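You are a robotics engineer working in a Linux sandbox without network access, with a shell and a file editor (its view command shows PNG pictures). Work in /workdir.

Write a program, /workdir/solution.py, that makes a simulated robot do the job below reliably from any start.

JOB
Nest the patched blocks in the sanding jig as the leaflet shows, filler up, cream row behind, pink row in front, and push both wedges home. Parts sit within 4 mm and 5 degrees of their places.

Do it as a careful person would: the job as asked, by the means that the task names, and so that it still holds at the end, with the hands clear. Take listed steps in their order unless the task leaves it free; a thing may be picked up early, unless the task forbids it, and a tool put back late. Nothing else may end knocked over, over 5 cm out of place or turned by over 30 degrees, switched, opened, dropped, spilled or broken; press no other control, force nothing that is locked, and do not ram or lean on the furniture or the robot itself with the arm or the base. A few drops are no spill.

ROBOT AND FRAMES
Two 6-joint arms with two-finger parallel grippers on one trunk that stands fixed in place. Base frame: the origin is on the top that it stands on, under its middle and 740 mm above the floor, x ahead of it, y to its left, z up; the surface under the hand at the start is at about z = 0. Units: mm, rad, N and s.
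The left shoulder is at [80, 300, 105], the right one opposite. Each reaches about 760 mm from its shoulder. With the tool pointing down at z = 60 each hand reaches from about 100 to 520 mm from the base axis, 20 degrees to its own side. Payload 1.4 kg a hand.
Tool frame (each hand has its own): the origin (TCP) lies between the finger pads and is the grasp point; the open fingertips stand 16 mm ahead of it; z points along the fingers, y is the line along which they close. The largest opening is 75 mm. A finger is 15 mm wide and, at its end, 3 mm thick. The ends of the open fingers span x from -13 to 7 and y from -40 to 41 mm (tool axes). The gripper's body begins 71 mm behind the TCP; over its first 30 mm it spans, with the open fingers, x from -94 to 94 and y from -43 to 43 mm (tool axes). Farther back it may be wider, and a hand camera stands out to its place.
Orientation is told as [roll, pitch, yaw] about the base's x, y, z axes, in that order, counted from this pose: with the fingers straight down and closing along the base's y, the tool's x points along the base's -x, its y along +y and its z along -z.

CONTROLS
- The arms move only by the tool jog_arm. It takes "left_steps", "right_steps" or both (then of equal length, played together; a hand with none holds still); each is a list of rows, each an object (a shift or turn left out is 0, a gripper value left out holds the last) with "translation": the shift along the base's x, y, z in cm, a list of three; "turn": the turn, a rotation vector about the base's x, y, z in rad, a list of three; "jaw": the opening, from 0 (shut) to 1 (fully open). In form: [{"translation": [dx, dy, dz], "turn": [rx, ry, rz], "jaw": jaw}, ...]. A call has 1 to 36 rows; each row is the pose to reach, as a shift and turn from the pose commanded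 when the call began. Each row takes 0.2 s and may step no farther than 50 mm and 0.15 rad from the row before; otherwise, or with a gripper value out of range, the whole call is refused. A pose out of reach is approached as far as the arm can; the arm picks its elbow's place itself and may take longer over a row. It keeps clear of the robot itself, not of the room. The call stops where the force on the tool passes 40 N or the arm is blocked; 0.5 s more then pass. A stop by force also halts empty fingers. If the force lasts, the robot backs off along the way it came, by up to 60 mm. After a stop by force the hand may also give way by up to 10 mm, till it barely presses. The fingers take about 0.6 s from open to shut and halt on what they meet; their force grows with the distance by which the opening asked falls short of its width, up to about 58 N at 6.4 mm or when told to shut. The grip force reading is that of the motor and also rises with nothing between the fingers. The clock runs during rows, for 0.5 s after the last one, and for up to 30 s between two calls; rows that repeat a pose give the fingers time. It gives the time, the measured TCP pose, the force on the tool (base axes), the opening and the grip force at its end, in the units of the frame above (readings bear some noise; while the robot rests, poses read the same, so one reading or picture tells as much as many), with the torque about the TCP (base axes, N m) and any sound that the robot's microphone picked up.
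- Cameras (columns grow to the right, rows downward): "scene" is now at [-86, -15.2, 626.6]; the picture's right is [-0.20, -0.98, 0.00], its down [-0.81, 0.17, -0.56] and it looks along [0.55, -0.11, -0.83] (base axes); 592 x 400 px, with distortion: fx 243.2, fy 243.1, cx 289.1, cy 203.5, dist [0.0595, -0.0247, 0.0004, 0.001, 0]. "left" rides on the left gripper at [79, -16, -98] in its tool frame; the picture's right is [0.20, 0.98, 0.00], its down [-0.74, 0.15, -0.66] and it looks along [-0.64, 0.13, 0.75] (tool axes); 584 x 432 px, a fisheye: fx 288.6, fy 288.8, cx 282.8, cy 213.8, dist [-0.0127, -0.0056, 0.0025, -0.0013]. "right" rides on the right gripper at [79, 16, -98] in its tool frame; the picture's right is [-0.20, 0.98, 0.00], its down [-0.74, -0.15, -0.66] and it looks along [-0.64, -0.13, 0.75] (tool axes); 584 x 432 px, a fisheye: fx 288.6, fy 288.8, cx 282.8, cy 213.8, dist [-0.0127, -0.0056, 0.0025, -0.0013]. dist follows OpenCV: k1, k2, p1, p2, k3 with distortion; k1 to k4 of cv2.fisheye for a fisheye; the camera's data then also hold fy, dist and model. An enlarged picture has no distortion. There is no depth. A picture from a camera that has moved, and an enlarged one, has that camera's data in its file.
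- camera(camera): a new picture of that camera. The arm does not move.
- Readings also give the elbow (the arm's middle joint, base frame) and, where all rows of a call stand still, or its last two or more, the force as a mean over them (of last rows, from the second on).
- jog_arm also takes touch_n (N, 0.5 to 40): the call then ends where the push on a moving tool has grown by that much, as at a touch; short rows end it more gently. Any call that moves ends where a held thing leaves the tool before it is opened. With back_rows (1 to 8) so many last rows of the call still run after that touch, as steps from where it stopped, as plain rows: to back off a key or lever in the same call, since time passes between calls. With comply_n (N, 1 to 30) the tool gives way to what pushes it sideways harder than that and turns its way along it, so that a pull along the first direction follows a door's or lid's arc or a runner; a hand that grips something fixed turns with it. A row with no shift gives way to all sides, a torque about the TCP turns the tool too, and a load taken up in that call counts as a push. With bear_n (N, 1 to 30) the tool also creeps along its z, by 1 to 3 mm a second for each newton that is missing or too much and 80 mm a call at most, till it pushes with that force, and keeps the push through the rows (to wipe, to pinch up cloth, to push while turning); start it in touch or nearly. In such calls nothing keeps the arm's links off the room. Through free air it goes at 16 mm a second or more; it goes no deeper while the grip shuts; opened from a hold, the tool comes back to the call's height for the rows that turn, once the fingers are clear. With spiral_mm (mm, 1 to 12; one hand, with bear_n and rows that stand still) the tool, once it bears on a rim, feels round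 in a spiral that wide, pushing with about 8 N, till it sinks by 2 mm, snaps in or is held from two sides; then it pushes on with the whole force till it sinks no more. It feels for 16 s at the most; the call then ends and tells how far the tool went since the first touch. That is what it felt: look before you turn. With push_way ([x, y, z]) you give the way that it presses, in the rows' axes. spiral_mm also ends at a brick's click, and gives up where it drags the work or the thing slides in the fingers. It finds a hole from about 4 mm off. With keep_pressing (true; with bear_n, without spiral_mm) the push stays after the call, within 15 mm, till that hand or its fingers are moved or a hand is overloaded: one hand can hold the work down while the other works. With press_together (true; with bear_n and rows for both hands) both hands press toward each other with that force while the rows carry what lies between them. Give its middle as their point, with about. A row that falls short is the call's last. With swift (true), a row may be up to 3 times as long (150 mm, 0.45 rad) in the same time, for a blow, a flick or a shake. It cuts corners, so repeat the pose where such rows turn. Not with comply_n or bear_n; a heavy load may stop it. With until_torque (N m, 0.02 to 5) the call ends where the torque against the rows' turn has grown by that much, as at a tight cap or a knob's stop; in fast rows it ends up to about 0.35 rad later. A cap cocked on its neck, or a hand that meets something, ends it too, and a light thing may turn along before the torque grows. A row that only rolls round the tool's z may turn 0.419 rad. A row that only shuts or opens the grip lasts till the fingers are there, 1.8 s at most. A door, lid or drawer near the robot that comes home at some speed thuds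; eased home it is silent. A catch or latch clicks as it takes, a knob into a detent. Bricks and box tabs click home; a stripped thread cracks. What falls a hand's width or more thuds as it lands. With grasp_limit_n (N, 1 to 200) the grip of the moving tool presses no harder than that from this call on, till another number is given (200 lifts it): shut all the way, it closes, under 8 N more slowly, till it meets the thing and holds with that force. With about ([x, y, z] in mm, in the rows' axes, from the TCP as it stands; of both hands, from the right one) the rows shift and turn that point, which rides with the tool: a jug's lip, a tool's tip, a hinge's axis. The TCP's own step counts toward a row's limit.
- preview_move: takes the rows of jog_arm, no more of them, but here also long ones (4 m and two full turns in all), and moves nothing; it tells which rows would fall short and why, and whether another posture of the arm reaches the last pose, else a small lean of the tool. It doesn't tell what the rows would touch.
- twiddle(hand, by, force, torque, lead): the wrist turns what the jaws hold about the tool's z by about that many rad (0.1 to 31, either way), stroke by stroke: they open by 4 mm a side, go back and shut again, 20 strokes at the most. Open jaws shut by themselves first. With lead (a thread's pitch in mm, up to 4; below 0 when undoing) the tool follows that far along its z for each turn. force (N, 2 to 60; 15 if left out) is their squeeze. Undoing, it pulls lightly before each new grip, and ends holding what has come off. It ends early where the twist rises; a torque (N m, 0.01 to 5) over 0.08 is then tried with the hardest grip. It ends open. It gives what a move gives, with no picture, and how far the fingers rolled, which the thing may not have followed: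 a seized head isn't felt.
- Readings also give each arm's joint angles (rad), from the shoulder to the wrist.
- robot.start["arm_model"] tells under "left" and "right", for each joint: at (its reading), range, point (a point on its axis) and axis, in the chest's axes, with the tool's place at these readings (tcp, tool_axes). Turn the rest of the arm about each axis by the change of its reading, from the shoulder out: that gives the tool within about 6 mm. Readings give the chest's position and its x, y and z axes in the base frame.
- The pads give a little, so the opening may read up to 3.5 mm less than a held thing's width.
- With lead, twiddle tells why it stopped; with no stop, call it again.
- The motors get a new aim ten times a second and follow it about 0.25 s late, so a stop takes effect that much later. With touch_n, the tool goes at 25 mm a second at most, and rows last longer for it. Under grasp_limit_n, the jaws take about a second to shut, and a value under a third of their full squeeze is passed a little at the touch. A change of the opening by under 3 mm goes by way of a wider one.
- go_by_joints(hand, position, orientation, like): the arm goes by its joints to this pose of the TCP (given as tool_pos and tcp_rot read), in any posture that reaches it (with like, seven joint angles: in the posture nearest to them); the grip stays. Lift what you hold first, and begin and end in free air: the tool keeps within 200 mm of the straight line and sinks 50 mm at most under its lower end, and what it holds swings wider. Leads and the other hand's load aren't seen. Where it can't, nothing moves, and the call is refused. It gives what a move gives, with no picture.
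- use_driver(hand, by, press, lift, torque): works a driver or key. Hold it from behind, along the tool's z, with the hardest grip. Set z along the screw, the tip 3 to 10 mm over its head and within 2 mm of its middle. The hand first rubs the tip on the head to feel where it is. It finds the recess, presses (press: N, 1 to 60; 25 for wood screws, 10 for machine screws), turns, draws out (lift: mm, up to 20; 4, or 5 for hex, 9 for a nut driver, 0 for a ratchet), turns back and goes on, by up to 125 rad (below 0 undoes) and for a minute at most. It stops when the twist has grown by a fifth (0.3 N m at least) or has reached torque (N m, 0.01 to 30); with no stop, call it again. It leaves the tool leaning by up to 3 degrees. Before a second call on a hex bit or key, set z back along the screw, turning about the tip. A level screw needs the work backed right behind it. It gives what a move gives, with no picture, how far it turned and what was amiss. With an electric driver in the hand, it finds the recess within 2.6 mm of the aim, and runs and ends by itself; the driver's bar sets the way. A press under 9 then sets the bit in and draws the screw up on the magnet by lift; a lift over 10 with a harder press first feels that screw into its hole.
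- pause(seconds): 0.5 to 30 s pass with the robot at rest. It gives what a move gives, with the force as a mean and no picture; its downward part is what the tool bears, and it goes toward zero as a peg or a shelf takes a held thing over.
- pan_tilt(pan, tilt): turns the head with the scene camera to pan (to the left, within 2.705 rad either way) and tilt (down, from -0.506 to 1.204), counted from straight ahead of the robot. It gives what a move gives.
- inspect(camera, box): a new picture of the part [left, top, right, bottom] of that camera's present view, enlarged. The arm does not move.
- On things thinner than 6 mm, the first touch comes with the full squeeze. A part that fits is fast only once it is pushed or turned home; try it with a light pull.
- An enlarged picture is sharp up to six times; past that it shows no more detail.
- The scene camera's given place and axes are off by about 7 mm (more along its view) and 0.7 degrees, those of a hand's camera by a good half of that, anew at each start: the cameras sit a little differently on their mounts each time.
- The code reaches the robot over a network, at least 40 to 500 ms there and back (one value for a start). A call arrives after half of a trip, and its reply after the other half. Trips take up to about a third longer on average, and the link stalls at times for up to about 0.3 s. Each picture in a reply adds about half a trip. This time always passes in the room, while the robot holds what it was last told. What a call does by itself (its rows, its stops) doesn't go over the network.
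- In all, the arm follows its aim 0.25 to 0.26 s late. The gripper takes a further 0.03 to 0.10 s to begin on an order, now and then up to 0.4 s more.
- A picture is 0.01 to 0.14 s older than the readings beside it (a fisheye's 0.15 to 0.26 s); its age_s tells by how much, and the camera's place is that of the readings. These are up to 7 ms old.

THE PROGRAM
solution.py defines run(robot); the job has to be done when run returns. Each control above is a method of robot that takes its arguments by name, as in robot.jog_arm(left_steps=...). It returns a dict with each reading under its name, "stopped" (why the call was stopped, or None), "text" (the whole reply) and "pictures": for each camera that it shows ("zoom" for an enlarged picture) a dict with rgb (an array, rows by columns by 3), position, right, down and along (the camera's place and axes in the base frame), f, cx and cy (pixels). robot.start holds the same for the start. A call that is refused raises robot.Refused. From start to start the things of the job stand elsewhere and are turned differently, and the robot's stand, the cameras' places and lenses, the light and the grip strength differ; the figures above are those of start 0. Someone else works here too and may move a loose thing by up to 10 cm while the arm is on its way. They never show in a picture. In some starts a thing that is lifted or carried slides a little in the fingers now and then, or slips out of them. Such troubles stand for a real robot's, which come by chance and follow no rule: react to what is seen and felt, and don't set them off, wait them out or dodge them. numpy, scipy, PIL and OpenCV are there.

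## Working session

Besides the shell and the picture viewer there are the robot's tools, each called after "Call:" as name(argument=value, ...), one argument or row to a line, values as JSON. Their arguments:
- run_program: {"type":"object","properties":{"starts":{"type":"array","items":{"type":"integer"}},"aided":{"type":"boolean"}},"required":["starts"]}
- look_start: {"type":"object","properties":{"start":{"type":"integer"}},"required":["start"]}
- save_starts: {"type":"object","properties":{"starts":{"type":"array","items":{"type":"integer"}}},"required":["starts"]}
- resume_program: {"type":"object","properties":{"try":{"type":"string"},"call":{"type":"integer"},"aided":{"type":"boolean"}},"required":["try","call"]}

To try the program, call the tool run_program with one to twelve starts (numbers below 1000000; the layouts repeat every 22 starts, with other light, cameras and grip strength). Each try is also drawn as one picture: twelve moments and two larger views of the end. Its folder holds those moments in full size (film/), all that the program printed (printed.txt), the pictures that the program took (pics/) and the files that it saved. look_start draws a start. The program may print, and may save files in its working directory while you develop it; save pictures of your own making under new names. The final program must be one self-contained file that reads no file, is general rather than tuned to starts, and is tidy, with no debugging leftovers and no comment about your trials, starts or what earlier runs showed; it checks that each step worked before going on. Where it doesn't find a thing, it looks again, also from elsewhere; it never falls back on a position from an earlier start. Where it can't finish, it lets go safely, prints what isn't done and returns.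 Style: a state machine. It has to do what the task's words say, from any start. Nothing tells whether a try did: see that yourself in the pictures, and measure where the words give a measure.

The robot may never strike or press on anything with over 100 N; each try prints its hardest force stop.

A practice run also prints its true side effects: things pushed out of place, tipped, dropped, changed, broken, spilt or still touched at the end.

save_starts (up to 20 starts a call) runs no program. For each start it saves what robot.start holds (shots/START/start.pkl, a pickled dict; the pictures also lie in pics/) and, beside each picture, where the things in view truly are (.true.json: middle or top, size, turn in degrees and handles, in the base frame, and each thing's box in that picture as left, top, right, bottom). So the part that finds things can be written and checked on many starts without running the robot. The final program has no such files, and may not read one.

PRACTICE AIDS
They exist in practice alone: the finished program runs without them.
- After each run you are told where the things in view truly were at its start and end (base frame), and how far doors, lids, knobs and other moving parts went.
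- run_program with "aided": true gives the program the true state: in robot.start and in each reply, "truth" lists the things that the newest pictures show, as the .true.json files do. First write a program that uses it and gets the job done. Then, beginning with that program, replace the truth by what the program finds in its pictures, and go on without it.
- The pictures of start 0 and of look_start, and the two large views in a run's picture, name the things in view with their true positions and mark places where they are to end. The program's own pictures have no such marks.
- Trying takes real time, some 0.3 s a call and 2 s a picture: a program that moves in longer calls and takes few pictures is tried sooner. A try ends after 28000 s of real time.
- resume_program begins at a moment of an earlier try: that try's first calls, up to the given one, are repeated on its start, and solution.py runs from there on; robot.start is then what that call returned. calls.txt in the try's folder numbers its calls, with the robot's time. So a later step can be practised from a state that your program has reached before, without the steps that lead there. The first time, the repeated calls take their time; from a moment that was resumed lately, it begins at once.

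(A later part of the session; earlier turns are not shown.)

Call:
run_program(
  starts=[0,2,3,4,5,7,8,9,10,11],
  aided=true,
)

```text
start 0: the program ran to its end; ended at 25 s after 20 calls; force stops 0; side effects: none; picture: runs/008_start0/film.png
truly, at the start (base frame, mm): patched cream block middle [240.0, 245.0, 16.0], turned -109.0 degrees; patched cream block middle [339.0, 340.0, 16.0], turned -102.0 degrees; patched cream block middle [341.0, -294.0, 16.0], turned -65.0 degrees; patched cream block middle [508.0, 249.0, 16.0], turned 137.0 degrees; patched cream block middle [560.0, -449.0, 16.0], turned -130.0 degrees; patched pink block middle [249.0, -268.0, 16.0], turned 74.0 degrees; patched pink block middle [200.0, 355.0, 16.0], turned 73.0 degrees; patched pink block middle [414.0, -470.0, 16.0], turned -29.0 degrees; patched pink block middle [412.0, 231.0, 16.0], turned 97.0 degrees; patched pink block middle [443.0, -357.0, 16.0], turned 63.0 degrees; patched pink block middle [427.0, 361.0, 16.0], turned -65.0 degrees; clamp bar middle [119.0, 9.0, 10.0], turned -95.0 degrees; clamp bar middle [239.0, -13.0, 10.0], turned -87.0 degrees; red wedge middle [570.0, 103.0, 12.0], turned -96.0 degrees; red wedge middle [530.0, -320.0, 12.0], turned -70.0 degrees; leaflet middle [713.0, -109.0, 133.0], turned -92.0 degrees
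truly, at the end (base frame, mm): patched cream block middle [240.0, 245.0, 16.0], turned -109.0 degrees; patched cream block middle [167.0, -401.0, 16.0], turned 61.0 degrees; patched cream block middle [339.0, 340.0, 16.0], turned -102.0 degrees; patched cream block middle [341.0, -294.0, 16.0], turned -65.0 degrees; patched cream block middle [508.0, 249.0, 16.0], turned 137.0 degrees; patched cream block middle [560.0, -449.0, 16.0], turned -130.0 degrees; patched pink block middle [249.0, -268.0, 16.0], turned 74.0 degrees; patched pink block middle [200.0, 355.0, 16.0], turned 73.0 degrees; patched pink block middle [414.0, -470.0, 16.0], turned -29.0 degrees; patched pink block middle [412.0, 231.0, 16.0], turned 97.0 degrees; patched pink block middle [443.0, -357.0, 16.0], turned 63.0 degrees; patched pink block middle [427.0, 361.0, 16.0], turned -65.0 degrees; clamp bar middle [119.0, 9.0, 10.0], turned -95.0 degrees; clamp bar middle [239.0, -13.0, 10.0], turned -87.0 degrees; red wedge middle [570.0, 103.0, 12.0], turned -96.0 degrees; red wedge middle [530.0, -320.0, 12.0], turned -70.0 degrees
calls 21 real 42 cpu 3

start 2: the program ran to its end; ended at 19 s after 21 calls; force stops 0; side effects: none; picture: runs/008_start2/film.png
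truly, at the start (base frame, mm): patched cream block middle [219.0, 435.0, 16.0], turned -99.0 degrees; patched cream block middle [160.0, -180.0, 16.0], turned 93.0 degrees; patched cream block middle [352.0, 615.0, 16.0], turned 104.0 degrees; patched cream block middle [363.0, -91.0, 16.0], turned -94.0 degrees; patched cream block middle [427.0, 427.0, 16.0], turned 93.0 degrees; patched cream block middle [440.0, -247.0, 16.0], turned -90.0 degrees; patched pink block middle [249.0, -138.0, 16.0], turned -99.0 degrees; patched pink block middle [155.0, 495.0, 16.0], turned 88.0 degrees; patched pink block middle [272.0, -251.0, 16.0], turned -22.0 degrees; patched pink block middle [347.0, 422.0, 16.0], turned -132.0 degrees; patched pink block middle [430.0, -109.0, 16.0], turned 72.0 degrees; patched pink block middle [541.0, 494.0, 16.0], turned -105.0 degrees; clamp bar middle [274.0, 116.0, 10.0], turned -89.0 degrees; clamp bar middle [169.0, 158.0, 10.0], turned -82.0 degrees; red wedge middle [552.0, 358.0, 12.0], turned -130.0 degrees; red wedge middle [502.0, -109.0, 12.0], turned -97.0 degrees
truly, at the end (base frame, mm): patched cream block middle [219.0, 435.0, 16.0], turned -99.0 degrees; patched cream block middle [160.0, -180.0, 16.0], turned 93.0 degrees; patched cream block middle [352.0, 615.0, 16.0], turned 104.0 degrees; patched cream block middle [363.0, -91.0, 16.0], turned -94.0 degrees; patched cream block middle [427.0, 427.0, 16.0], turned 93.0 degrees; patched cream block middle [440.0, -247.0, 16.0], turned -90.0 degrees; patched pink block middle [249.0, -138.0, 16.0], turned -99.0 degrees; patched pink block middle [272.0, -251.0, 16.0], turned -22.0 degrees; patched pink block middle [347.0, 422.0, 16.0], turned -132.0 degrees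; patched pink block middle [430.0, -109.0, 16.0], turned 72.0 degrees; patched pink block middle [541.0, 494.0, 16.0], turned -105.0 degrees; clamp bar middle [274.0, 116.0, 10.0], turned -89.0 degrees; clamp bar middle [169.0, 158.0, 10.0], turned -82.0 degrees; red wedge middle [552.0, 358.0, 12.0], turned -130.0 degrees; red wedge middle [502.0, -109.0, 12.0], turned -97.0 degrees
calls 22 real 43 cpu 4

start 3: the program ran to its end; ended at 17 s after 20 calls; force stops 0; side effects: none; picture: runs/008_start3/film.png
truly, at the start (base frame, mm): patched cream block middle [240.0, 338.0, 16.0], turned -69.0 degrees; patched cream block middle [223.0, -334.0, 16.0], turned 83.0 degrees; patched cream block middle [350.0, 489.0, 16.0], turned 118.0 degrees; patched cream block middle [364.0, -208.0, 16.0], turned -88.0 degrees; patched cream block middle [422.0, 323.0, 16.0], turned -119.0 degrees; patched cream block middle [513.0, -362.0, 16.0], turned -115.0 degrees; patched pink block middle [212.0, -208.0, 16.0], turned -158.0 degrees; patched pink block middle [134.0, 420.0, 16.0], turned 75.0 degrees; patched pink block middle [330.0, -374.0, 16.0], turned -23.0 degrees; patched pink block middle [334.0, 299.0, 16.0], turned 97.0 degrees; patched pink block middle [428.0, -190.0, 16.0], turned 99.0 degrees; patched pink block middle [514.0, 443.0, 16.0], turned 130.0 degrees; clamp bar middle [156.0, 142.0, 10.0], turned 83.0 degrees; clamp bar middle [249.0, 48.0, 10.0], turned -80.0 degrees; red wedge middle [525.0, 332.0, 12.0], turned -132.0 degrees; red wedge middle [534.0, -160.0, 12.0], turned -99.0 degrees
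truly, at the end (base frame, mm): patched cream block middle [240.0, 338.0, 16.0], turned -69.0 degrees; patched cream block middle [223.0, -334.0, 16.0], turned 83.0 degrees; patched cream block middle [350.0, 489.0, 16.0], turned 118.0 degrees; patched cream block middle [364.0, -208.0, 16.0], turned -88.0 degrees; patched cream block middle [422.0, 323.0, 16.0], turned -119.0 degrees; patched cream block middle [513.0, -362.0, 16.0], turned -115.0 degrees; patched pink block middle [212.0, -208.0, 16.0], turned -158.0 degrees; patched pink block middle [330.0, -374.0, 16.0], turned -23.0 degrees; patched pink block middle [334.0, 299.0, 16.0], turned 97.0 degrees; patched pink block middle [428.0, -190.0, 16.0], turned 99.0 degrees; patched pink block middle [514.0, 443.0, 16.0], turned 130.0 degrees; clamp bar middle [156.0, 142.0, 10.0], turned 83.0 degrees; clamp bar middle [249.0, 48.0, 10.0], turned -80.0 degrees; red wedge middle [525.0, 332.0, 12.0], turned -132.0 degrees; red wedge middle [534.0, -160.0, 12.0], turned -99.0 degrees
calls 21 real 38 cpu 3

start 4: the program ran to its end; ended at 20 s after 20 calls; force stops 0; side effects: none; picture: runs/008_start4/film.png
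truly, at the start (base frame, mm): patched cream block middle [155.0, 7.0, 16.0], turned 5.0 degrees; patched cream block middle [164.0, -633.0, 16.0], turned 97.0 degrees; patched cream block middle [335.0, 185.0, 16.0], turned -118.0 degrees; patched cream block middle [345.0, -496.0, 16.0], turned -53.0 degrees; patched cream block middle [431.0, 25.0, 16.0], turned 95.0 degrees; patched cream block middle [439.0, -674.0, 16.0], turned -85.0 degrees; patched pink block middle [186.0, -504.0, 16.0], turned -138.0 degrees; patched pink block middle [245.0, 86.0, 16.0], turned 74.0 degrees; patched pink block middle [300.0, -590.0, 16.0], turned -19.0 degrees; patched pink block middle [345.0, 4.0, 16.0], turned -145.0 degrees; patched pink block middle [449.0, -496.0, 16.0], turned 76.0 degrees; patched pink block middle [496.0, 128.0, 16.0], turned -104.0 degrees; clamp bar middle [163.0, -217.0, 10.0], turned -83.0 degrees; clamp bar middle [277.0, -237.0, 10.0], turned -92.0 degrees; red wedge middle [519.0, 17.0, 12.0], turned 135.0 degrees; red wedge middle [544.0, -530.0, 12.0], turned 113.0 degrees
truly, at the end (base frame, mm): patched cream block middle [155.0, 7.0, 16.0], turned 5.0 degrees; patched cream block middle [164.0, -633.0, 16.0], turned 97.0 degrees; patched cream block middle [335.0, 185.0, 16.0], turned -118.0 degrees; patched cream block middle [345.0, -496.0, 16.0], turned -53.0 degrees; patched cream block middle [431.0, 25.0, 16.0], turned 95.0 degrees; patched cream block middle [439.0, -674.0, 16.0], turned -85.0 degrees; patched pink block middle [186.0, -504.0, 16.0], turned -138.0 degrees; patched pink block middle [245.0, 86.0, 16.0], turned 74.0 degrees; patched pink block middle [300.0, -590.0, 16.0], turned -19.0 degrees; patched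 pink block middle [345.0, 4.0, 16.0], turned -145.0 degrees; patched pink block middle [449.0, -496.0, 16.0], turned 76.0 degrees; patched pink block middle [496.0, 128.0, 16.0], turned -104.0 degrees; clamp bar middle [163.0, -217.0, 10.0], turned -83.0 degrees; clamp bar middle [277.0, -237.0, 10.0], turned -92.0 degrees; red wedge middle [519.0, 17.0, 12.0], turned 135.0 degrees; red wedge middle [544.0, -530.0, 12.0], turned 113.0 degrees
calls 21 real 36 cpu 4

start 5: the program ran to its end; ended at 20 s after 20 calls; force stops 0; side effects: none; picture: runs/008_start5/film.png
truly, at the start (base frame, mm): patched cream block middle [194.0, 69.0, 16.0], turned -87.0 degrees; patched cream block middle [128.0, -423.0, 16.0], turned 106.0 degrees; patched cream block middle [317.0, 252.0, 16.0], turned 85.0 degrees; patched cream block middle [331.0, -382.0, 16.0], turned -83.0 degrees; patched cream block middle [405.0, 130.0, 16.0], turned 91.0 degrees; patched cream block middle [495.0, -548.0, 16.0], turned -73.0 degrees; patched pink block middle [232.0, -446.0, 16.0], turned -99.0 degrees; patched pink block middle [210.0, 210.0, 16.0], turned 57.0 degrees; patched pink block middle [260.0, -562.0, 16.0], turned -75.0 degrees; patched pink block middle [290.0, 90.0, 16.0], turned 118.0 degrees; patched pink block middle [445.0, -438.0, 16.0], turned 74.0 degrees; patched pink block middle [473.0, 263.0, 16.0], turned -109.0 degrees; clamp bar middle [238.0, -163.0, 10.0], turned 76.0 degrees; clamp bar middle [115.0, -73.0, 10.0], turned 92.0 degrees; red wedge middle [536.0, 100.0, 12.0], turned -130.0 degrees; red wedge middle [612.0, -363.0, 12.0], turned -164.0 degrees
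truly, at the end (base frame, mm): patched cream block middle [194.0, 69.0, 16.0], turned -87.0 degrees; patched cream block middle [128.0, -423.0, 16.0], turned 106.0 degrees; patched cream block middle [317.0, 252.0, 16.0], turned 85.0 degrees; patched cream block middle [331.0, -382.0, 16.0], turned -83.0 degrees; patched cream block middle [405.0, 130.0, 16.0], turned 91.0 degrees; patched cream block middle [495.0, -548.0, 16.0], turned -73.0 degrees; patched pink block middle [232.0, -446.0, 16.0], turned -99.0 degrees; patched pink block middle [210.0, 210.0, 16.0], turned 57.0 degrees; patched pink block middle [260.0, -562.0, 16.0], turned -75.0 degrees; patched pink block middle [290.0, 90.0, 16.0], turned 118.0 degrees; patched pink block middle [445.0, -438.0, 16.0], turned 74.0 degrees; patched pink block middle [473.0, 263.0, 16.0], turned -109.0 degrees; clamp bar middle [238.0, -163.0, 10.0], turned 76.0 degrees; clamp bar middle [115.0, -73.0, 10.0], turned 92.0 degrees; red wedge middle [536.0, 100.0, 12.0], turned -130.0 degrees; red wedge middle [612.0, -363.0, 12.0], turned -164.0 degrees
calls 21 real 42 cpu 4

start 7: the program ran to its end; ended at 19 s after 20 calls; force stops 0; side effects: none; picture: runs/008_start7/film.png
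truly, at the start (base frame, mm): patched cream block middle [183.0, -74.0, 16.0], turned -78.0 degrees; patched cream block middle [184.0, -689.0, 16.0], turned 81.0 degrees; patched cream block middle [292.0, 97.0, 16.0], turned -119.0 degrees; patched cream block middle [300.0, -541.0, 16.0], turned -101.0 degrees; patched cream block middle [381.0, -28.0, 16.0], turned 111.0 degrees; patched cream block middle [420.0, -721.0, 16.0], turned -118.0 degrees; patched pink block middle [213.0, -568.0, 16.0], turned -114.0 degrees; patched pink block middle [175.0, 96.0, 16.0], turned 52.0 degrees; patched pink block middle [251.0, -689.0, 16.0], turned -81.0 degrees; patched pink block middle [276.0, -19.0, 16.0], turned 110.0 degrees; patched pink block middle [494.0, -440.0, 16.0], turned 75.0 degrees; patched pink block middle [435.0, 132.0, 16.0], turned 163.0 degrees; clamp bar middle [48.0, -549.0, 10.0], turned 68.0 degrees; clamp bar middle [208.0, -332.0, 10.0], turned -90.0 degrees; red wedge middle [457.0, -3.0, 12.0], turned -99.0 degrees; red wedge middle [571.0, -563.0, 12.0], turned -127.0 degrees
truly, at the end (base frame, mm): patched cream block middle [183.0, -74.0, 16.0], turned -78.0 degrees; patched cream block middle [184.0, -689.0, 16.0], turned 81.0 degrees; patched cream block middle [292.0, 97.0, 16.0], turned -119.0 degrees; patched cream block middle [300.0, -541.0, 16.0], turned -101.0 degrees; patched cream block middle [381.0, -28.0, 16.0], turned 111.0 degrees; patched cream block middle [420.0, -721.0, 16.0], turned -118.0 degrees; patched pink block middle [213.0, -568.0, 16.0], turned -114.0 degrees; patched pink block middle [175.0, 96.0, 16.0], turned 52.0 degrees; patched pink block middle [251.0, -689.0, 16.0], turned -81.0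 degrees; patched pink block middle [276.0, -19.0, 16.0], turned 110.0 degrees; patched pink block middle [494.0, -440.0, 16.0], turned 75.0 degrees; patched pink block middle [435.0, 132.0, 16.0], turned 163.0 degrees; clamp bar middle [48.0, -549.0, 10.0], turned 68.0 degrees; clamp bar middle [208.0, -332.0, 10.0], turned -90.0 degrees; red wedge middle [457.0, -3.0, 12.0], turned -99.0 degrees; red wedge middle [571.0, -563.0, 12.0], turned -127.0 degrees
calls 21 real 38 cpu 3

start 8: the program ran to its end; ended at 18 s after 20 calls; force stops 0; side effects: none; picture: runs/008_start8/film.png
truly, at the start (base frame, mm): patched cream block middle [194.0, 394.0, 16.0], turned -113.0 degrees; patched cream block middle [237.0, -217.0, 16.0], turned 94.0 degrees; patched cream block middle [325.0, 560.0, 16.0], turned -109.0 degrees; patched cream block middle [342.0, -82.0, 16.0], turned -68.0 degrees; patched cream block middle [421.0, 403.0, 16.0], turned 103.0 degrees; patched cream block middle [496.0, -252.0, 16.0], turned -78.0 degrees; patched pink block middle [160.0, -91.0, 16.0], turned 154.0 degrees; patched pink block middle [172.0, 533.0, 16.0], turned 49.0 degrees; patched pink block middle [319.0, -217.0, 16.0], turned -62.0 degrees; patched pink block middle [324.0, 407.0, 16.0], turned 81.0 degrees; patched pink block middle [465.0, -136.0, 16.0], turned 88.0 degrees; patched pink block middle [461.0, 590.0, 16.0], turned -3.0 degrees; clamp bar middle [204.0, 157.0, 10.0], turned 87.0 degrees; clamp bar middle [267.0, 142.0, 10.0], turned -94.0 degrees; red wedge middle [509.0, 458.0, 12.0], turned -65.0 degrees; red wedge middle [548.0, -72.0, 12.0], turned -104.0 degrees
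truly, at the end (base frame, mm): patched cream block middle [194.0, 394.0, 16.0], turned -113.0 degrees; patched cream block middle [237.0, -217.0, 16.0], turned 94.0 degrees; patched cream block middle [325.0, 560.0, 16.0], turned -109.0 degrees; patched cream block middle [342.0, -82.0, 16.0], turned -68.0 degrees; patched cream block middle [421.0, 403.0, 16.0], turned 103.0 degrees; patched cream block middle [496.0, -252.0, 16.0], turned -78.0 degrees; patched pink block middle [160.0, -91.0, 16.0], turned 154.0 degrees; patched pink block middle [319.0, -217.0, 16.0], turned -62.0 degrees; patched pink block middle [324.0, 407.0, 16.0], turned 81.0 degrees; patched pink block middle [465.0, -136.0, 16.0], turned 88.0 degrees; patched pink block middle [461.0, 590.0, 16.0], turned -3.0 degrees; clamp bar middle [204.0, 157.0, 10.0], turned 87.0 degrees; clamp bar middle [267.0, 142.0, 10.0], turned -94.0 degrees; red wedge middle [509.0, 458.0, 12.0], turned -65.0 degrees; red wedge middle [548.0, -72.0, 12.0], turned -104.0 degrees
calls 21 real 38 cpu 3

start 9: the program ran to its end; ended at 22 s after 21 calls; force stops 0; side effects: none; picture: runs/008_start9/film.png
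truly, at the start (base frame, mm): patched cream block middle [156.0, 255.0, 16.0], turned -86.0 degrees; patched cream block middle [231.0, -324.0, 16.0], turned 67.0 degrees; patched cream block middle [253.0, 325.0, 16.0], turned -104.0 degrees; patched cream block middle [347.0, -209.0, 16.0], turned -65.0 degrees; patched cream block middle [429.0, 307.0, 16.0], turned 81.0 degrees; patched cream block middle [521.0, -259.0, 16.0], turned -79.0 degrees; patched pink block middle [227.0, -197.0, 16.0], turned -107.0 degrees; patched pink block middle [151.0, 434.0, 16.0], turned 99.0 degrees; patched pink block middle [306.0, -358.0, 16.0], turned -78.0 degrees; patched pink block middle [348.0, 307.0, 16.0], turned 123.0 degrees; patched pink block middle [456.0, -206.0, 16.0], turned 85.0 degrees; patched pink block middle [500.0, 469.0, 16.0], turned -77.0 degrees; clamp bar middle [234.0, 42.0, 10.0], turned -85.0 degrees; clamp bar middle [152.0, -143.0, 10.0], turned -88.0 degrees; red wedge middle [515.0, 293.0, 12.0], turned -74.0 degrees; red wedge middle [529.0, -114.0, 12.0], turned -95.0 degrees
truly, at the end (base frame, mm): patched cream block middle [156.0, 255.0, 16.0], turned -86.0 degrees; patched cream block middle [231.0, -324.0, 16.0], turned 67.0 degrees; patched cream block middle [253.0, 325.0, 16.0], turned -104.0 degrees; patched cream block middle [347.0, -209.0, 16.0], turned -65.0 degrees; patched cream block middle [429.0, 307.0, 16.0], turned 81.0 degrees; patched cream block middle [521.0, -259.0, 16.0], turned -79.0 degrees; patched pink block middle [227.0, -197.0, 16.0], turned -107.0 degrees; patched pink block middle [151.0, 434.0, 16.0], turned 99.0 degrees; patched pink block middle [306.0, -358.0, 16.0], turned -78.0 degrees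; patched pink block middle [348.0, 307.0, 16.0], turned 123.0 degrees; patched pink block middle [456.0, -206.0, 16.0], turned 85.0 degrees; patched pink block middle [500.0, 469.0, 16.0], turned -77.0 degrees; clamp bar middle [234.0, 42.0, 10.0], turned -85.0 degrees; clamp bar middle [152.0, -143.0, 10.0], turned -88.0 degrees; red wedge middle [515.0, 293.0, 12.0], turned -74.0 degrees; red wedge middle [529.0, -114.0, 12.0], turned -95.0 degrees
calls 22 real 44 cpu 3

start 10: the program ran to its end; ended at 18 s after 18 calls; force stops 0; side effects: none; picture: runs/008_start10/film.png
truly, at the start (base frame, mm): patched cream block middle [230.0, 176.0, 16.0], turned -46.0 degrees; patched cream block middle [149.0, -488.0, 16.0], turned 84.0 degrees; patched cream block middle [362.0, 332.0, 16.0], turned -110.0 degrees; patched cream block middle [319.0, -326.0, 16.0], turned 75.0 degrees; patched cream block middle [419.0, 184.0, 16.0], turned 111.0 degrees; patched cream block middle [429.0, -491.0, 16.0], turned -79.0 degrees; patched pink block middle [209.0, -345.0, 16.0], turned -35.0 degrees; patched pink block middle [210.0, 301.0, 16.0], turned 150.0 degrees; patched pink block middle [286.0, -456.0, 16.0], turned -60.0 degrees; patched pink block middle [337.0, 157.0, 16.0], turned 96.0 degrees; patched pink block middle [399.0, -331.0, 16.0], turned 81.0 degrees; patched pink block middle [502.0, 341.0, 16.0], turned -109.0 degrees; clamp bar middle [92.0, -11.0, 10.0], turned 94.0 degrees; clamp bar middle [208.0, -116.0, 10.0], turned -73.0 degrees; red wedge middle [532.0, 192.0, 12.0], turned -106.0 degrees; red wedge middle [534.0, -368.0, 12.0], turned -71.0 degrees
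truly, at the end (base frame, mm): patched cream block middle [230.0, 176.0, 16.0], turned -46.0 degrees; patched cream block middle [149.0, -488.0, 16.0], turned 84.0 degrees; patched cream block middle [362.0, 332.0, 16.0], turned -110.0 degrees; patched cream block middle [319.0, -326.0, 16.0], turned 75.0 degrees; patched cream block middle [419.0, 184.0, 16.0], turned 111.0 degrees; patched cream block middle [429.0, -491.0, 16.0], turned -79.0 degrees; patched pink block middle [209.0, -345.0, 16.0], turned -35.0 degrees; patched pink block middle [210.0, 301.0, 16.0], turned 150.0 degrees; patched pink block middle [286.0, -456.0, 16.0], turned -60.0 degrees; patched pink block middle [337.0, 157.0, 16.0], turned 96.0 degrees; patched pink block middle [399.0, -331.0, 16.0], turned 81.0 degrees; patched pink block middle [502.0, 341.0, 16.0], turned -109.0 degrees; clamp bar middle [92.0, -11.0, 10.0], turned 94.0 degrees; clamp bar middle [208.0, -116.0, 10.0], turned -73.0 degrees; red wedge middle [532.0, 192.0, 12.0], turned -106.0 degrees; red wedge middle [534.0, -368.0, 12.0], turned -71.0 degrees
calls 19 real 33 cpu 4

start 11: the program ran to its end; ended at 22 s after 20 calls; force stops 0; side effects: none; picture: runs/008_start11/film.png
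truly, at the start (base frame, mm): patched cream block middle [217.0, 544.0, 16.0], turned -88.0 degrees; patched cream block middle [230.0, -147.0, 16.0], turned 53.0 degrees; patched cream block middle [314.0, 666.0, 16.0], turned -103.0 degrees; patched cream block middle [339.0, 5.0, 16.0], turned -67.0 degrees; patched cream block middle [435.0, 548.0, 16.0], turned 80.0 degrees; patched cream block middle [456.0, -127.0, 16.0], turned -91.0 degrees; patched pink block middle [134.0, 62.0, 16.0], turned 179.0 degrees; patched pink block middle [222.0, 650.0, 16.0], turned 120.0 degrees; patched pink block middle [355.0, -164.0, 16.0], turned -30.0 degrees; patched pink block middle [315.0, 543.0, 16.0], turned 127.0 degrees; patched pink block middle [416.0, -10.0, 16.0], turned 77.0 degrees; patched pink block middle [442.0, 691.0, 16.0], turned 14.0 degrees; clamp bar middle [132.0, 451.0, 10.0], turned 91.0 degrees; clamp bar middle [231.0, 258.0, 10.0], turned -99.0 degrees; red wedge middle [547.0, 545.0, 12.0], turned -126.0 degrees; red wedge middle [491.0, -18.0, 12.0], turned -92.0 degrees
truly, at the end (base frame, mm): patched cream block middle [217.0, 544.0, 16.0], turned -88.0 degrees; patched cream block middle [230.0, -147.0, 16.0], turned 53.0 degrees; patched cream block middle [314.0, 666.0, 16.0], turned -103.0 degrees; patched cream block middle [339.0, 5.0, 16.0], turned -67.0 degrees; patched cream block middle [435.0, 548.0, 16.0], turned 80.0 degrees; patched cream block middle [456.0, -127.0, 16.0], turned -91.0 degrees; patched pink block middle [134.0, 62.0, 16.0], turned 179.0 degrees; patched pink block middle [222.0, 650.0, 16.0], turned 120.0 degrees; patched pink block middle [355.0, -164.0, 16.0], turned -30.0 degrees; patched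 pink block middle [315.0, 543.0, 16.0], turned 127.0 degrees; patched pink block middle [416.0, -10.0, 16.0], turned 77.0 degrees; patched pink block middle [442.0, 691.0, 16.0], turned 14.0 degrees; clamp bar middle [132.0, 451.0, 10.0], turned 91.0 degrees; clamp bar middle [231.0, 258.0, 10.0], turned -99.0 degrees; red wedge middle [547.0, 545.0, 12.0], turned -126.0 degrees; red wedge middle [491.0, -18.0, 12.0], turned -92.0 degrees
calls 21 real 43 cpu 3
```

Call:
run_program(
  starts=[15,16,19],
  aided=true,
)

```text
start 15: the program ran to its end; ended at 26 s after 18 calls; force stops 0; side effects: none; picture: runs/009_start15/film.png
truly, at the start (base frame, mm): patched cream block middle [474.0, 445.0, 16.0], turned 36.0 degrees; patched cream block middle [89.0, 70.0, 16.0], turned 57.0 degrees; patched cream block middle [229.0, -51.0, 16.0], turned -124.0 degrees; patched cream block middle [666.0, 289.0, 16.0], turned 54.0 degrees; patched cream block middle [260.0, -223.0, 16.0], turned -156.0 degrees; patched pink block middle [138.0, 3.0, 16.0], turned -151.0 degrees; patched pink block middle [613.0, 496.0, 16.0], turned 73.0 degrees; patched pink block middle [70.0, -86.0, 16.0], turned -112.0 degrees; patched pink block middle [648.0, 373.0, 16.0], turned 50.0 degrees; patched pink block middle [343.0, -131.0, 16.0], turned -152.0 degrees; patched pink block middle [790.0, 376.0, 16.0], turned -133.0 degrees; clamp bar middle [247.0, 310.0, 10.0], turned 33.0 degrees; clamp bar middle [306.0, 222.0, 10.0], turned -131.0 degrees; red wedge middle [771.0, 228.0, 12.0], turned -111.0 degrees; red wedge middle [396.0, -238.0, 12.0], turned 72.0 degrees; leaflet middle [671.0, -108.0, 133.0], turned -131.0 degrees
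truly, at the end (base frame, mm): patched cream block middle [474.0, 445.0, 16.0], turned 36.0 degrees; patched cream block middle [89.0, 70.0, 16.0], turned 57.0 degrees; patched cream block middle [722.0, 464.0, 16.0], turned -152.0 degrees; patched cream block middle [229.0, -51.0, 16.0], turned -124.0 degrees; patched cream block middle [666.0, 289.0, 16.0], turned 54.0 degrees; patched cream block middle [260.0, -223.0, 16.0], turned -156.0 degrees; patched pink block middle [138.0, 3.0, 16.0], turned -151.0 degrees; patched pink block middle [613.0, 496.0, 16.0], turned 73.0 degrees; patched pink block middle [70.0, -86.0, 16.0], turned -112.0 degrees; patched pink block middle [648.0, 373.0, 16.0], turned 50.0 degrees; patched pink block middle [343.0, -131.0, 16.0], turned -152.0 degrees; patched pink block middle [790.0, 376.0, 16.0], turned -133.0 degrees; clamp bar middle [247.0, 310.0, 10.0], turned 33.0 degrees; clamp bar middle [306.0, 222.0, 10.0], turned -131.0 degrees; red wedge middle [771.0, 228.0, 12.0], turned -111.0 degrees; red wedge middle [396.0, -238.0, 12.0], turned 72.0 degrees
calls 19 real 33 cpu 3

start 16: the program ran to its end; ended at 19 s after 18 calls; force stops 0; side effects: none; picture: runs/009_start16/film.png
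truly, at the start (base frame, mm): patched cream block middle [526.0, 422.0, 16.0], turned -126.0 degrees; patched cream block middle [48.0, -82.0, 16.0], turned 44.0 degrees; patched cream block middle [742.0, 461.0, 16.0], turned -149.0 degrees; patched cream block middle [232.0, -38.0, 16.0], turned -120.0 degrees; patched cream block middle [685.0, 305.0, 16.0], turned 61.0 degrees; patched cream block middle [325.0, -251.0, 16.0], turned -39.0 degrees; patched pink block middle [132.0, -4.0, 16.0], turned -131.0 degrees; patched pink block middle [633.0, 518.0, 16.0], turned 72.0 degrees; patched pink block middle [182.0, -147.0, 16.0], turned -69.0 degrees; patched pink block middle [599.0, 331.0, 16.0], turned 51.0 degrees; patched pink block middle [335.0, -138.0, 16.0], turned 54.0 degrees; patched pink block middle [829.0, 353.0, 16.0], turned 148.0 degrees; clamp bar middle [329.0, 259.0, 10.0], turned -136.0 degrees; clamp bar middle [257.0, 336.0, 10.0], turned -139.0 degrees; red wedge middle [727.0, 186.0, 12.0], turned -109.0 degrees; red wedge middle [402.0, -179.0, 12.0], turned -137.0 degrees
truly, at the end (base frame, mm): patched cream block middle [526.0, 422.0, 16.0], turned -126.0 degrees; patched cream block middle [48.0, -82.0, 16.0], turned 44.0 degrees; patched cream block middle [742.0, 461.0, 16.0], turned -149.0 degrees; patched cream block middle [232.0, -38.0, 16.0], turned -120.0 degrees; patched cream block middle [685.0, 305.0, 16.0], turned 61.0 degrees; patched cream block middle [325.0, -251.0, 16.0], turned -39.0 degrees; patched pink block middle [132.0, -4.0, 16.0], turned -131.0 degrees; patched pink block middle [633.0, 518.0, 16.0], turned 72.0 degrees; patched pink block middle [182.0, -147.0, 16.0], turned -69.0 degrees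; patched pink block middle [599.0, 331.0, 16.0], turned 51.0 degrees; patched pink block middle [335.0, -138.0, 16.0], turned 54.0 degrees; patched pink block middle [829.0, 353.0, 16.0], turned 148.0 degrees; clamp bar middle [329.0, 259.0, 10.0], turned -136.0 degrees; clamp bar middle [257.0, 336.0, 10.0], turned -139.0 degrees; red wedge middle [727.0, 186.0, 12.0], turned -109.0 degrees; red wedge middle [402.0, -179.0, 12.0], turned -137.0 degrees
calls 19 real 29 cpu 3

start 19: the program ran to its end; ended at 17 s after 20 calls; force stops 0; side effects: none; picture: runs/009_start19/film.png
truly, at the start (base frame, mm): patched cream block middle [120.0, -40.0, 16.0], turned -21.0 degrees; patched cream block middle [437.0, -471.0, 16.0], turned 136.0 degrees; patched cream block middle [139.0, 122.0, 16.0], turned -89.0 degrees; patched cream block middle [585.0, -321.0, 16.0], turned -27.0 degrees; patched cream block middle [303.0, 112.0, 16.0], turned 141.0 degrees; patched cream block middle [775.0, -375.0, 16.0], turned -47.0 degrees; patched pink block middle [525.0, -371.0, 16.0], turned -67.0 degrees; patched pink block middle [43.0, 79.0, 16.0], turned 140.0 degrees; patched pink block middle [231.0, 64.0, 16.0], turned 148.0 degrees; patched pink block middle [687.0, -313.0, 16.0], turned 145.0 degrees; patched pink block middle [255.0, 234.0, 16.0], turned -17.0 degrees; clamp bar middle [285.0, -294.0, 10.0], turned -32.0 degrees; clamp bar middle [320.0, -170.0, 10.0], turned -44.0 degrees; red wedge middle [410.0, 175.0, 12.0], turned -72.0 degrees; red wedge middle [727.0, -216.0, 12.0], turned -53.0 degrees; leaflet middle [724.0, 53.0, 133.0], turned -51.0 degrees
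truly, at the end (base frame, mm): patched cream block middle [120.0, -40.0, 16.0], turned -21.0 degrees; patched cream block middle [437.0, -471.0, 16.0], turned 136.0 degrees; patched cream block middle [139.0, 122.0, 16.0], turned -89.0 degrees; patched cream block middle [585.0, -321.0, 16.0], turned -27.0 degrees; patched cream block middle [303.0, 112.0, 16.0], turned 141.0 degrees; patched cream block middle [775.0, -375.0, 16.0], turned -47.0 degrees; patched pink block middle [525.0, -371.0, 16.0], turned -67.0 degrees; patched pink block middle [43.0, 79.0, 16.0], turned 140.0 degrees; patched pink block middle [645.0, -468.0, 16.0], turned -36.0 degrees; patched pink block middle [231.0, 64.0, 16.0], turned 148.0 degrees; patched pink block middle [687.0, -313.0, 16.0], turned 145.0 degrees; patched pink block middle [255.0, 234.0, 16.0], turned -17.0 degrees; clamp bar middle [285.0, -294.0, 10.0], turned -32.0 degrees; clamp bar middle [320.0, -170.0, 10.0], turned -44.0 degrees; red wedge middle [410.0, 175.0, 12.0], turned -72.0 degrees; red wedge middle [727.0, -216.0, 12.0], turned -53.0 degrees
calls 21 real 29 cpu 3
```

```bash
cd /workdir; grep -hE "mount|jig|leaf|Trace" runs/00[89]_start*/trace.txt | cut -c1-130; grep send runs/008_start0/trace.txt; ls runs/008_start0/pics | grep png | tr '\n' ' '
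```

```text
[4] mount left 1.00 [ 78.56 -16.15 -97.68] [-2.09 -1.87 -0.52 -0.14 -0.14 -0.05]
[9] mount right 0.98 [ 78.38  15.3  -96.95] [-1.47  0.72  1.11 -0.3  -0.08  0.14]
[12] jig [476.36 -39.04  -0.59] 1.00 [-6.02  7.51  4.96 -0.36 -0.17 -0.38]
[12] leaflet [155.73 -64.65  -1.94] [np.float64(0.82), np.float64(0.87), np.float64(0.79), np.float64(0.57), np.float64(0.46)]
[4] mount left 1.00 [ 78.06 -16.58 -97.83] [-3.73  2.4   5.38 -0.12 -0.07  0.23]
[9] mount right 0.99 [ 79.41  15.59 -96.76] [ 2.26 -2.51 -5.4  -0.32 -0.05  0.04]
[12] jig [464.24 -85.96  -0.33] 0.99 [-19.66   7.06  11.11  -0.31  -0.54  -0.57]
[12] leaflet [164.54  65.99  -1.09] [np.float64(0.36), np.float64(0.6), np.float64(0.8), np.float64(0.92), np.float64(0.75)]
[4] mount left 1.00 [ 78.45 -15.98 -97.66] [ 1.33 -0.68  4.48  0.1   0.09 -0.24]
[9] mount right 1.00 [ 77.94  16.25 -97.18] [ 2.64  3.94 -2.85 -0.03 -0.03 -0.35]
[12] jig [473.07 266.67   0.16] 0.99 [-5.57 -0.61  3.05  0.02 -0.18 -0.08]
[12] leaflet [ 129.21 -132.98   12.42] [np.float64(0.91), np.float64(0.76), np.float64(0.44), np.float64(0.48), np.float64(0.24)]
[4] mount left 1.00 [ 78.78 -16.09 -97.88] [-2.52 -2.42  0.83 -0.12 -0.02 -0.05]
[9] mount right 0.99 [ 77.77  15.58 -96.91] [ 7.09 -0.18 -6.25 -0.1   0.05 -0.03]
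[12] jig [463.56 163.5   -0.27] 1.00 [-21.25   1.87   4.08  -0.2   -0.88  -0.47]
[12] leaflet [105.52 -89.19  -0.43] [np.float64(0.8), np.float64(0.9), np.float64(0.64), np.float64(0.67), np.float64(0.4)]
[4] mount left 0.99 [ 79.07 -15.67 -97.91] [ 0.02 -4.53 -3.   -0.41  0.09  0.2 ]
[9] mount right 0.99 [ 77.67  16.15 -96.97] [-0.24 -0.11  1.11 -0.07 -0.11  0.15]
[12] jig [469.55  65.52  -0.94] 1.00 [-8.14 12.03  3.45 -0.65 -0.32 -0.59]
[12] leaflet [140.58  76.74   4.6 ] [np.float64(0.45), np.float64(0.62), np.float64(0.65), np.float64(0.85), np.float64(0.75)]
[4] mount left 1.00 [ 78.95 -16.65 -97.82] [-7.76  1.12  7.18 -0.22  0.1  -0.23]
[9] mount right 1.00 [ 79.28  16.76 -96.72] [ 3.63 -3.32 -0.29 -0.09  0.03 -0.18]
[12] jig [ 466.65 -234.86   -0.25] 1.00 [-7.82  7.17  3.75 -0.18 -0.35 -0.27]
[12] leaflet [148.17 -12.65   4.75] [np.float64(0.66), np.float64(0.95), np.float64(0.93), np.float64(0.62), np.float64(0.62)]
[4] mount left 1.00 [ 78.38 -15.97 -97.94] [ 2.22 -3.43  0.12  0.27  0.06 -0.22]
[9] mount right 0.96 [ 78.44  14.91 -97.02] [ 4.78  3.87 -3.52 -0.02 -0.05 -0.07]
[12] jig [ 489.17 -142.98   -0.02] 1.00 [10.27 -3.45 -2.03  0.14  0.38  0.27]
[12] leaflet [156.78  59.05  -3.63] [np.float64(0.44), np.float64(0.64), np.float64(0.81), np.float64(0.89), np.float64(0.62)]
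[4] mount left 0.99 [ 78.55 -16.05 -97.78] [-0.36 -0.11 -2.27 -0.14  0.07  0.18]
[9] mount right 0.99 [ 77.87  16.18 -96.69] [-2.12  0.91  4.64 -0.04 -0.01  0.01]
[12] jig [ 422.68 -273.98   -0.5 ] 0.99 [-13.07  15.52   8.14  -0.41  -0.39  -0.38]
[12] leaflet [134.38  48.71  -3.14] [np.float64(0.62), np.float64(0.46), np.float64(0.75), np.float64(1.0), np.float64(0.38)]
[4] mount left 0.97 [ 78.66 -16.77 -98.03] [ 1.47 -2.8  -5.36  0.1   0.11  0.12]
[9] mount right 1.00 [ 79.47  16.54 -96.82] [-7.81  2.01  2.44 -0.08 -0.24 -0.26]
[12] jig [469.51 162.49  -0.02] 0.99 [-14.53   0.83  -3.87   0.01  -0.99  -0.13]
[12] leaflet [145.21  10.94   1.26] [np.float64(0.6), np.float64(0.6), np.float64(0.87), np.float64(0.87), np.float64(0.59)]
[4] mount left 0.99 [ 79.1  -16.59 -97.77] [ 1.91 -0.04 -2.09 -0.03  0.01  0.1 ]
[9] mount right 1.00 [ 78.64  17.07 -96.72] [-3.72 -1.54  1.9   0.13  0.12 -0.19]
[12] jig [491.35  64.3    0.41] 0.99 [ 5.87 -5.08 -7.42  0.36 -0.11  0.38]
[12] leaflet [131.2   24.23  -4.14] [np.float64(0.5), np.float64(0.39), np.float64(1.0), np.float64(0.98), np.float64(0.3)]
[4] mount left 0.98 [ 78.98 -16.1  -97.68] [-2.31  0.62  5.06 -0.41  0.04  0.25]
[9] mount right 0.99 [ 78.07  16.87 -96.49] [ 0.25 -0.76  7.4   0.14  0.12 -0.18]
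[12] jig [512.66  62.81 -45.08] 0.99 [-16.89   7.11  16.15  -0.43   0.02  -0.43]
[12] leaflet [141.11 -13.72   3.83] [np.float64(0.6), np.float64(0.95), np.float64(0.95), np.float64(0.78), np.float64(0.74)]
[4] mount left 0.98 [ 79.22 -16.73 -97.64] [-1.41 -0.31 -5.92 -0.41  0.02  0.04]
[9] mount right 1.00 [ 79.07  16.86 -96.98] [ 4.58 -2.73 -2.92  0.27 -0.01  0.22]
[12] jig [526.1   55.24 -45.41] 0.99 [-1.92  4.41  6.48 -0.23  0.16 -0.13]
[12] leaflet [171.35  62.24   1.15] [np.float64(0.35), np.float64(0.49), np.float64(0.8), np.float64(0.94), np.float64(0.71)]
[4] mount left 0.98 [ 78.78 -16.09 -97.68] [-3.71  0.84  3.37 -0.15 -0.09 -0.41]
[9] mount right 0.99 [ 78.28  16.79 -97.02] [-1.67  0.44  4.   -0.09  0.19 -0.13]
[12] jig [509.49 -33.21  45.03] 0.99 [-0.21  6.05  2.92 -0.35  0.08 -0.17]
[12] leaflet [128.66 -75.15  -4.88] [np.float64(0.68), np.float64(0.93), np.float64(0.54), np.float64(0.33), np.float64(0.3)]
[1] send left 3 30 {} None [ 0.1  -0.5   0.    0.   -0.11 -0.06] [-0.09 -0.22  0.03] 30.10
[3] send left 3 75.00 {} None [0.1 0.  0.  0.  0.  0. ] [-0.09  0.09 -0.08] 74.40
[5] send left 14 None {} None [ 0.16 -1.42  0.24 -0.28  0.23  0.1 ] [0.9 0.9 1.5] 74.40
[6] send right 3 30 {} None [-0.1  0.   0.   0.   0.   0. ] [-0.11  0.07  0.  ] 30.30
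[8] send right 3 75.00 {} None [-0.1  0.   0.   0.   0.   0. ] [-0.07  0.09  0.13] 74.50
[10] send right 14 None {} None [-0.64  0.92 -0.56  0.18  0.18 -0.21] [ 0.8 -1.4  0.6] 74.50
000_left.png 000_right.png 000_scene.png 002_left.png 004_left.png 008_right.png 010_right.png 013_scene.png 014_zoom.png 015_zoom.png 016_zoom.png 017_zoom.png 018_zoom.png 020_zoom.png 021_zoom.png 022_zoom.png 023_zoom.png 
```

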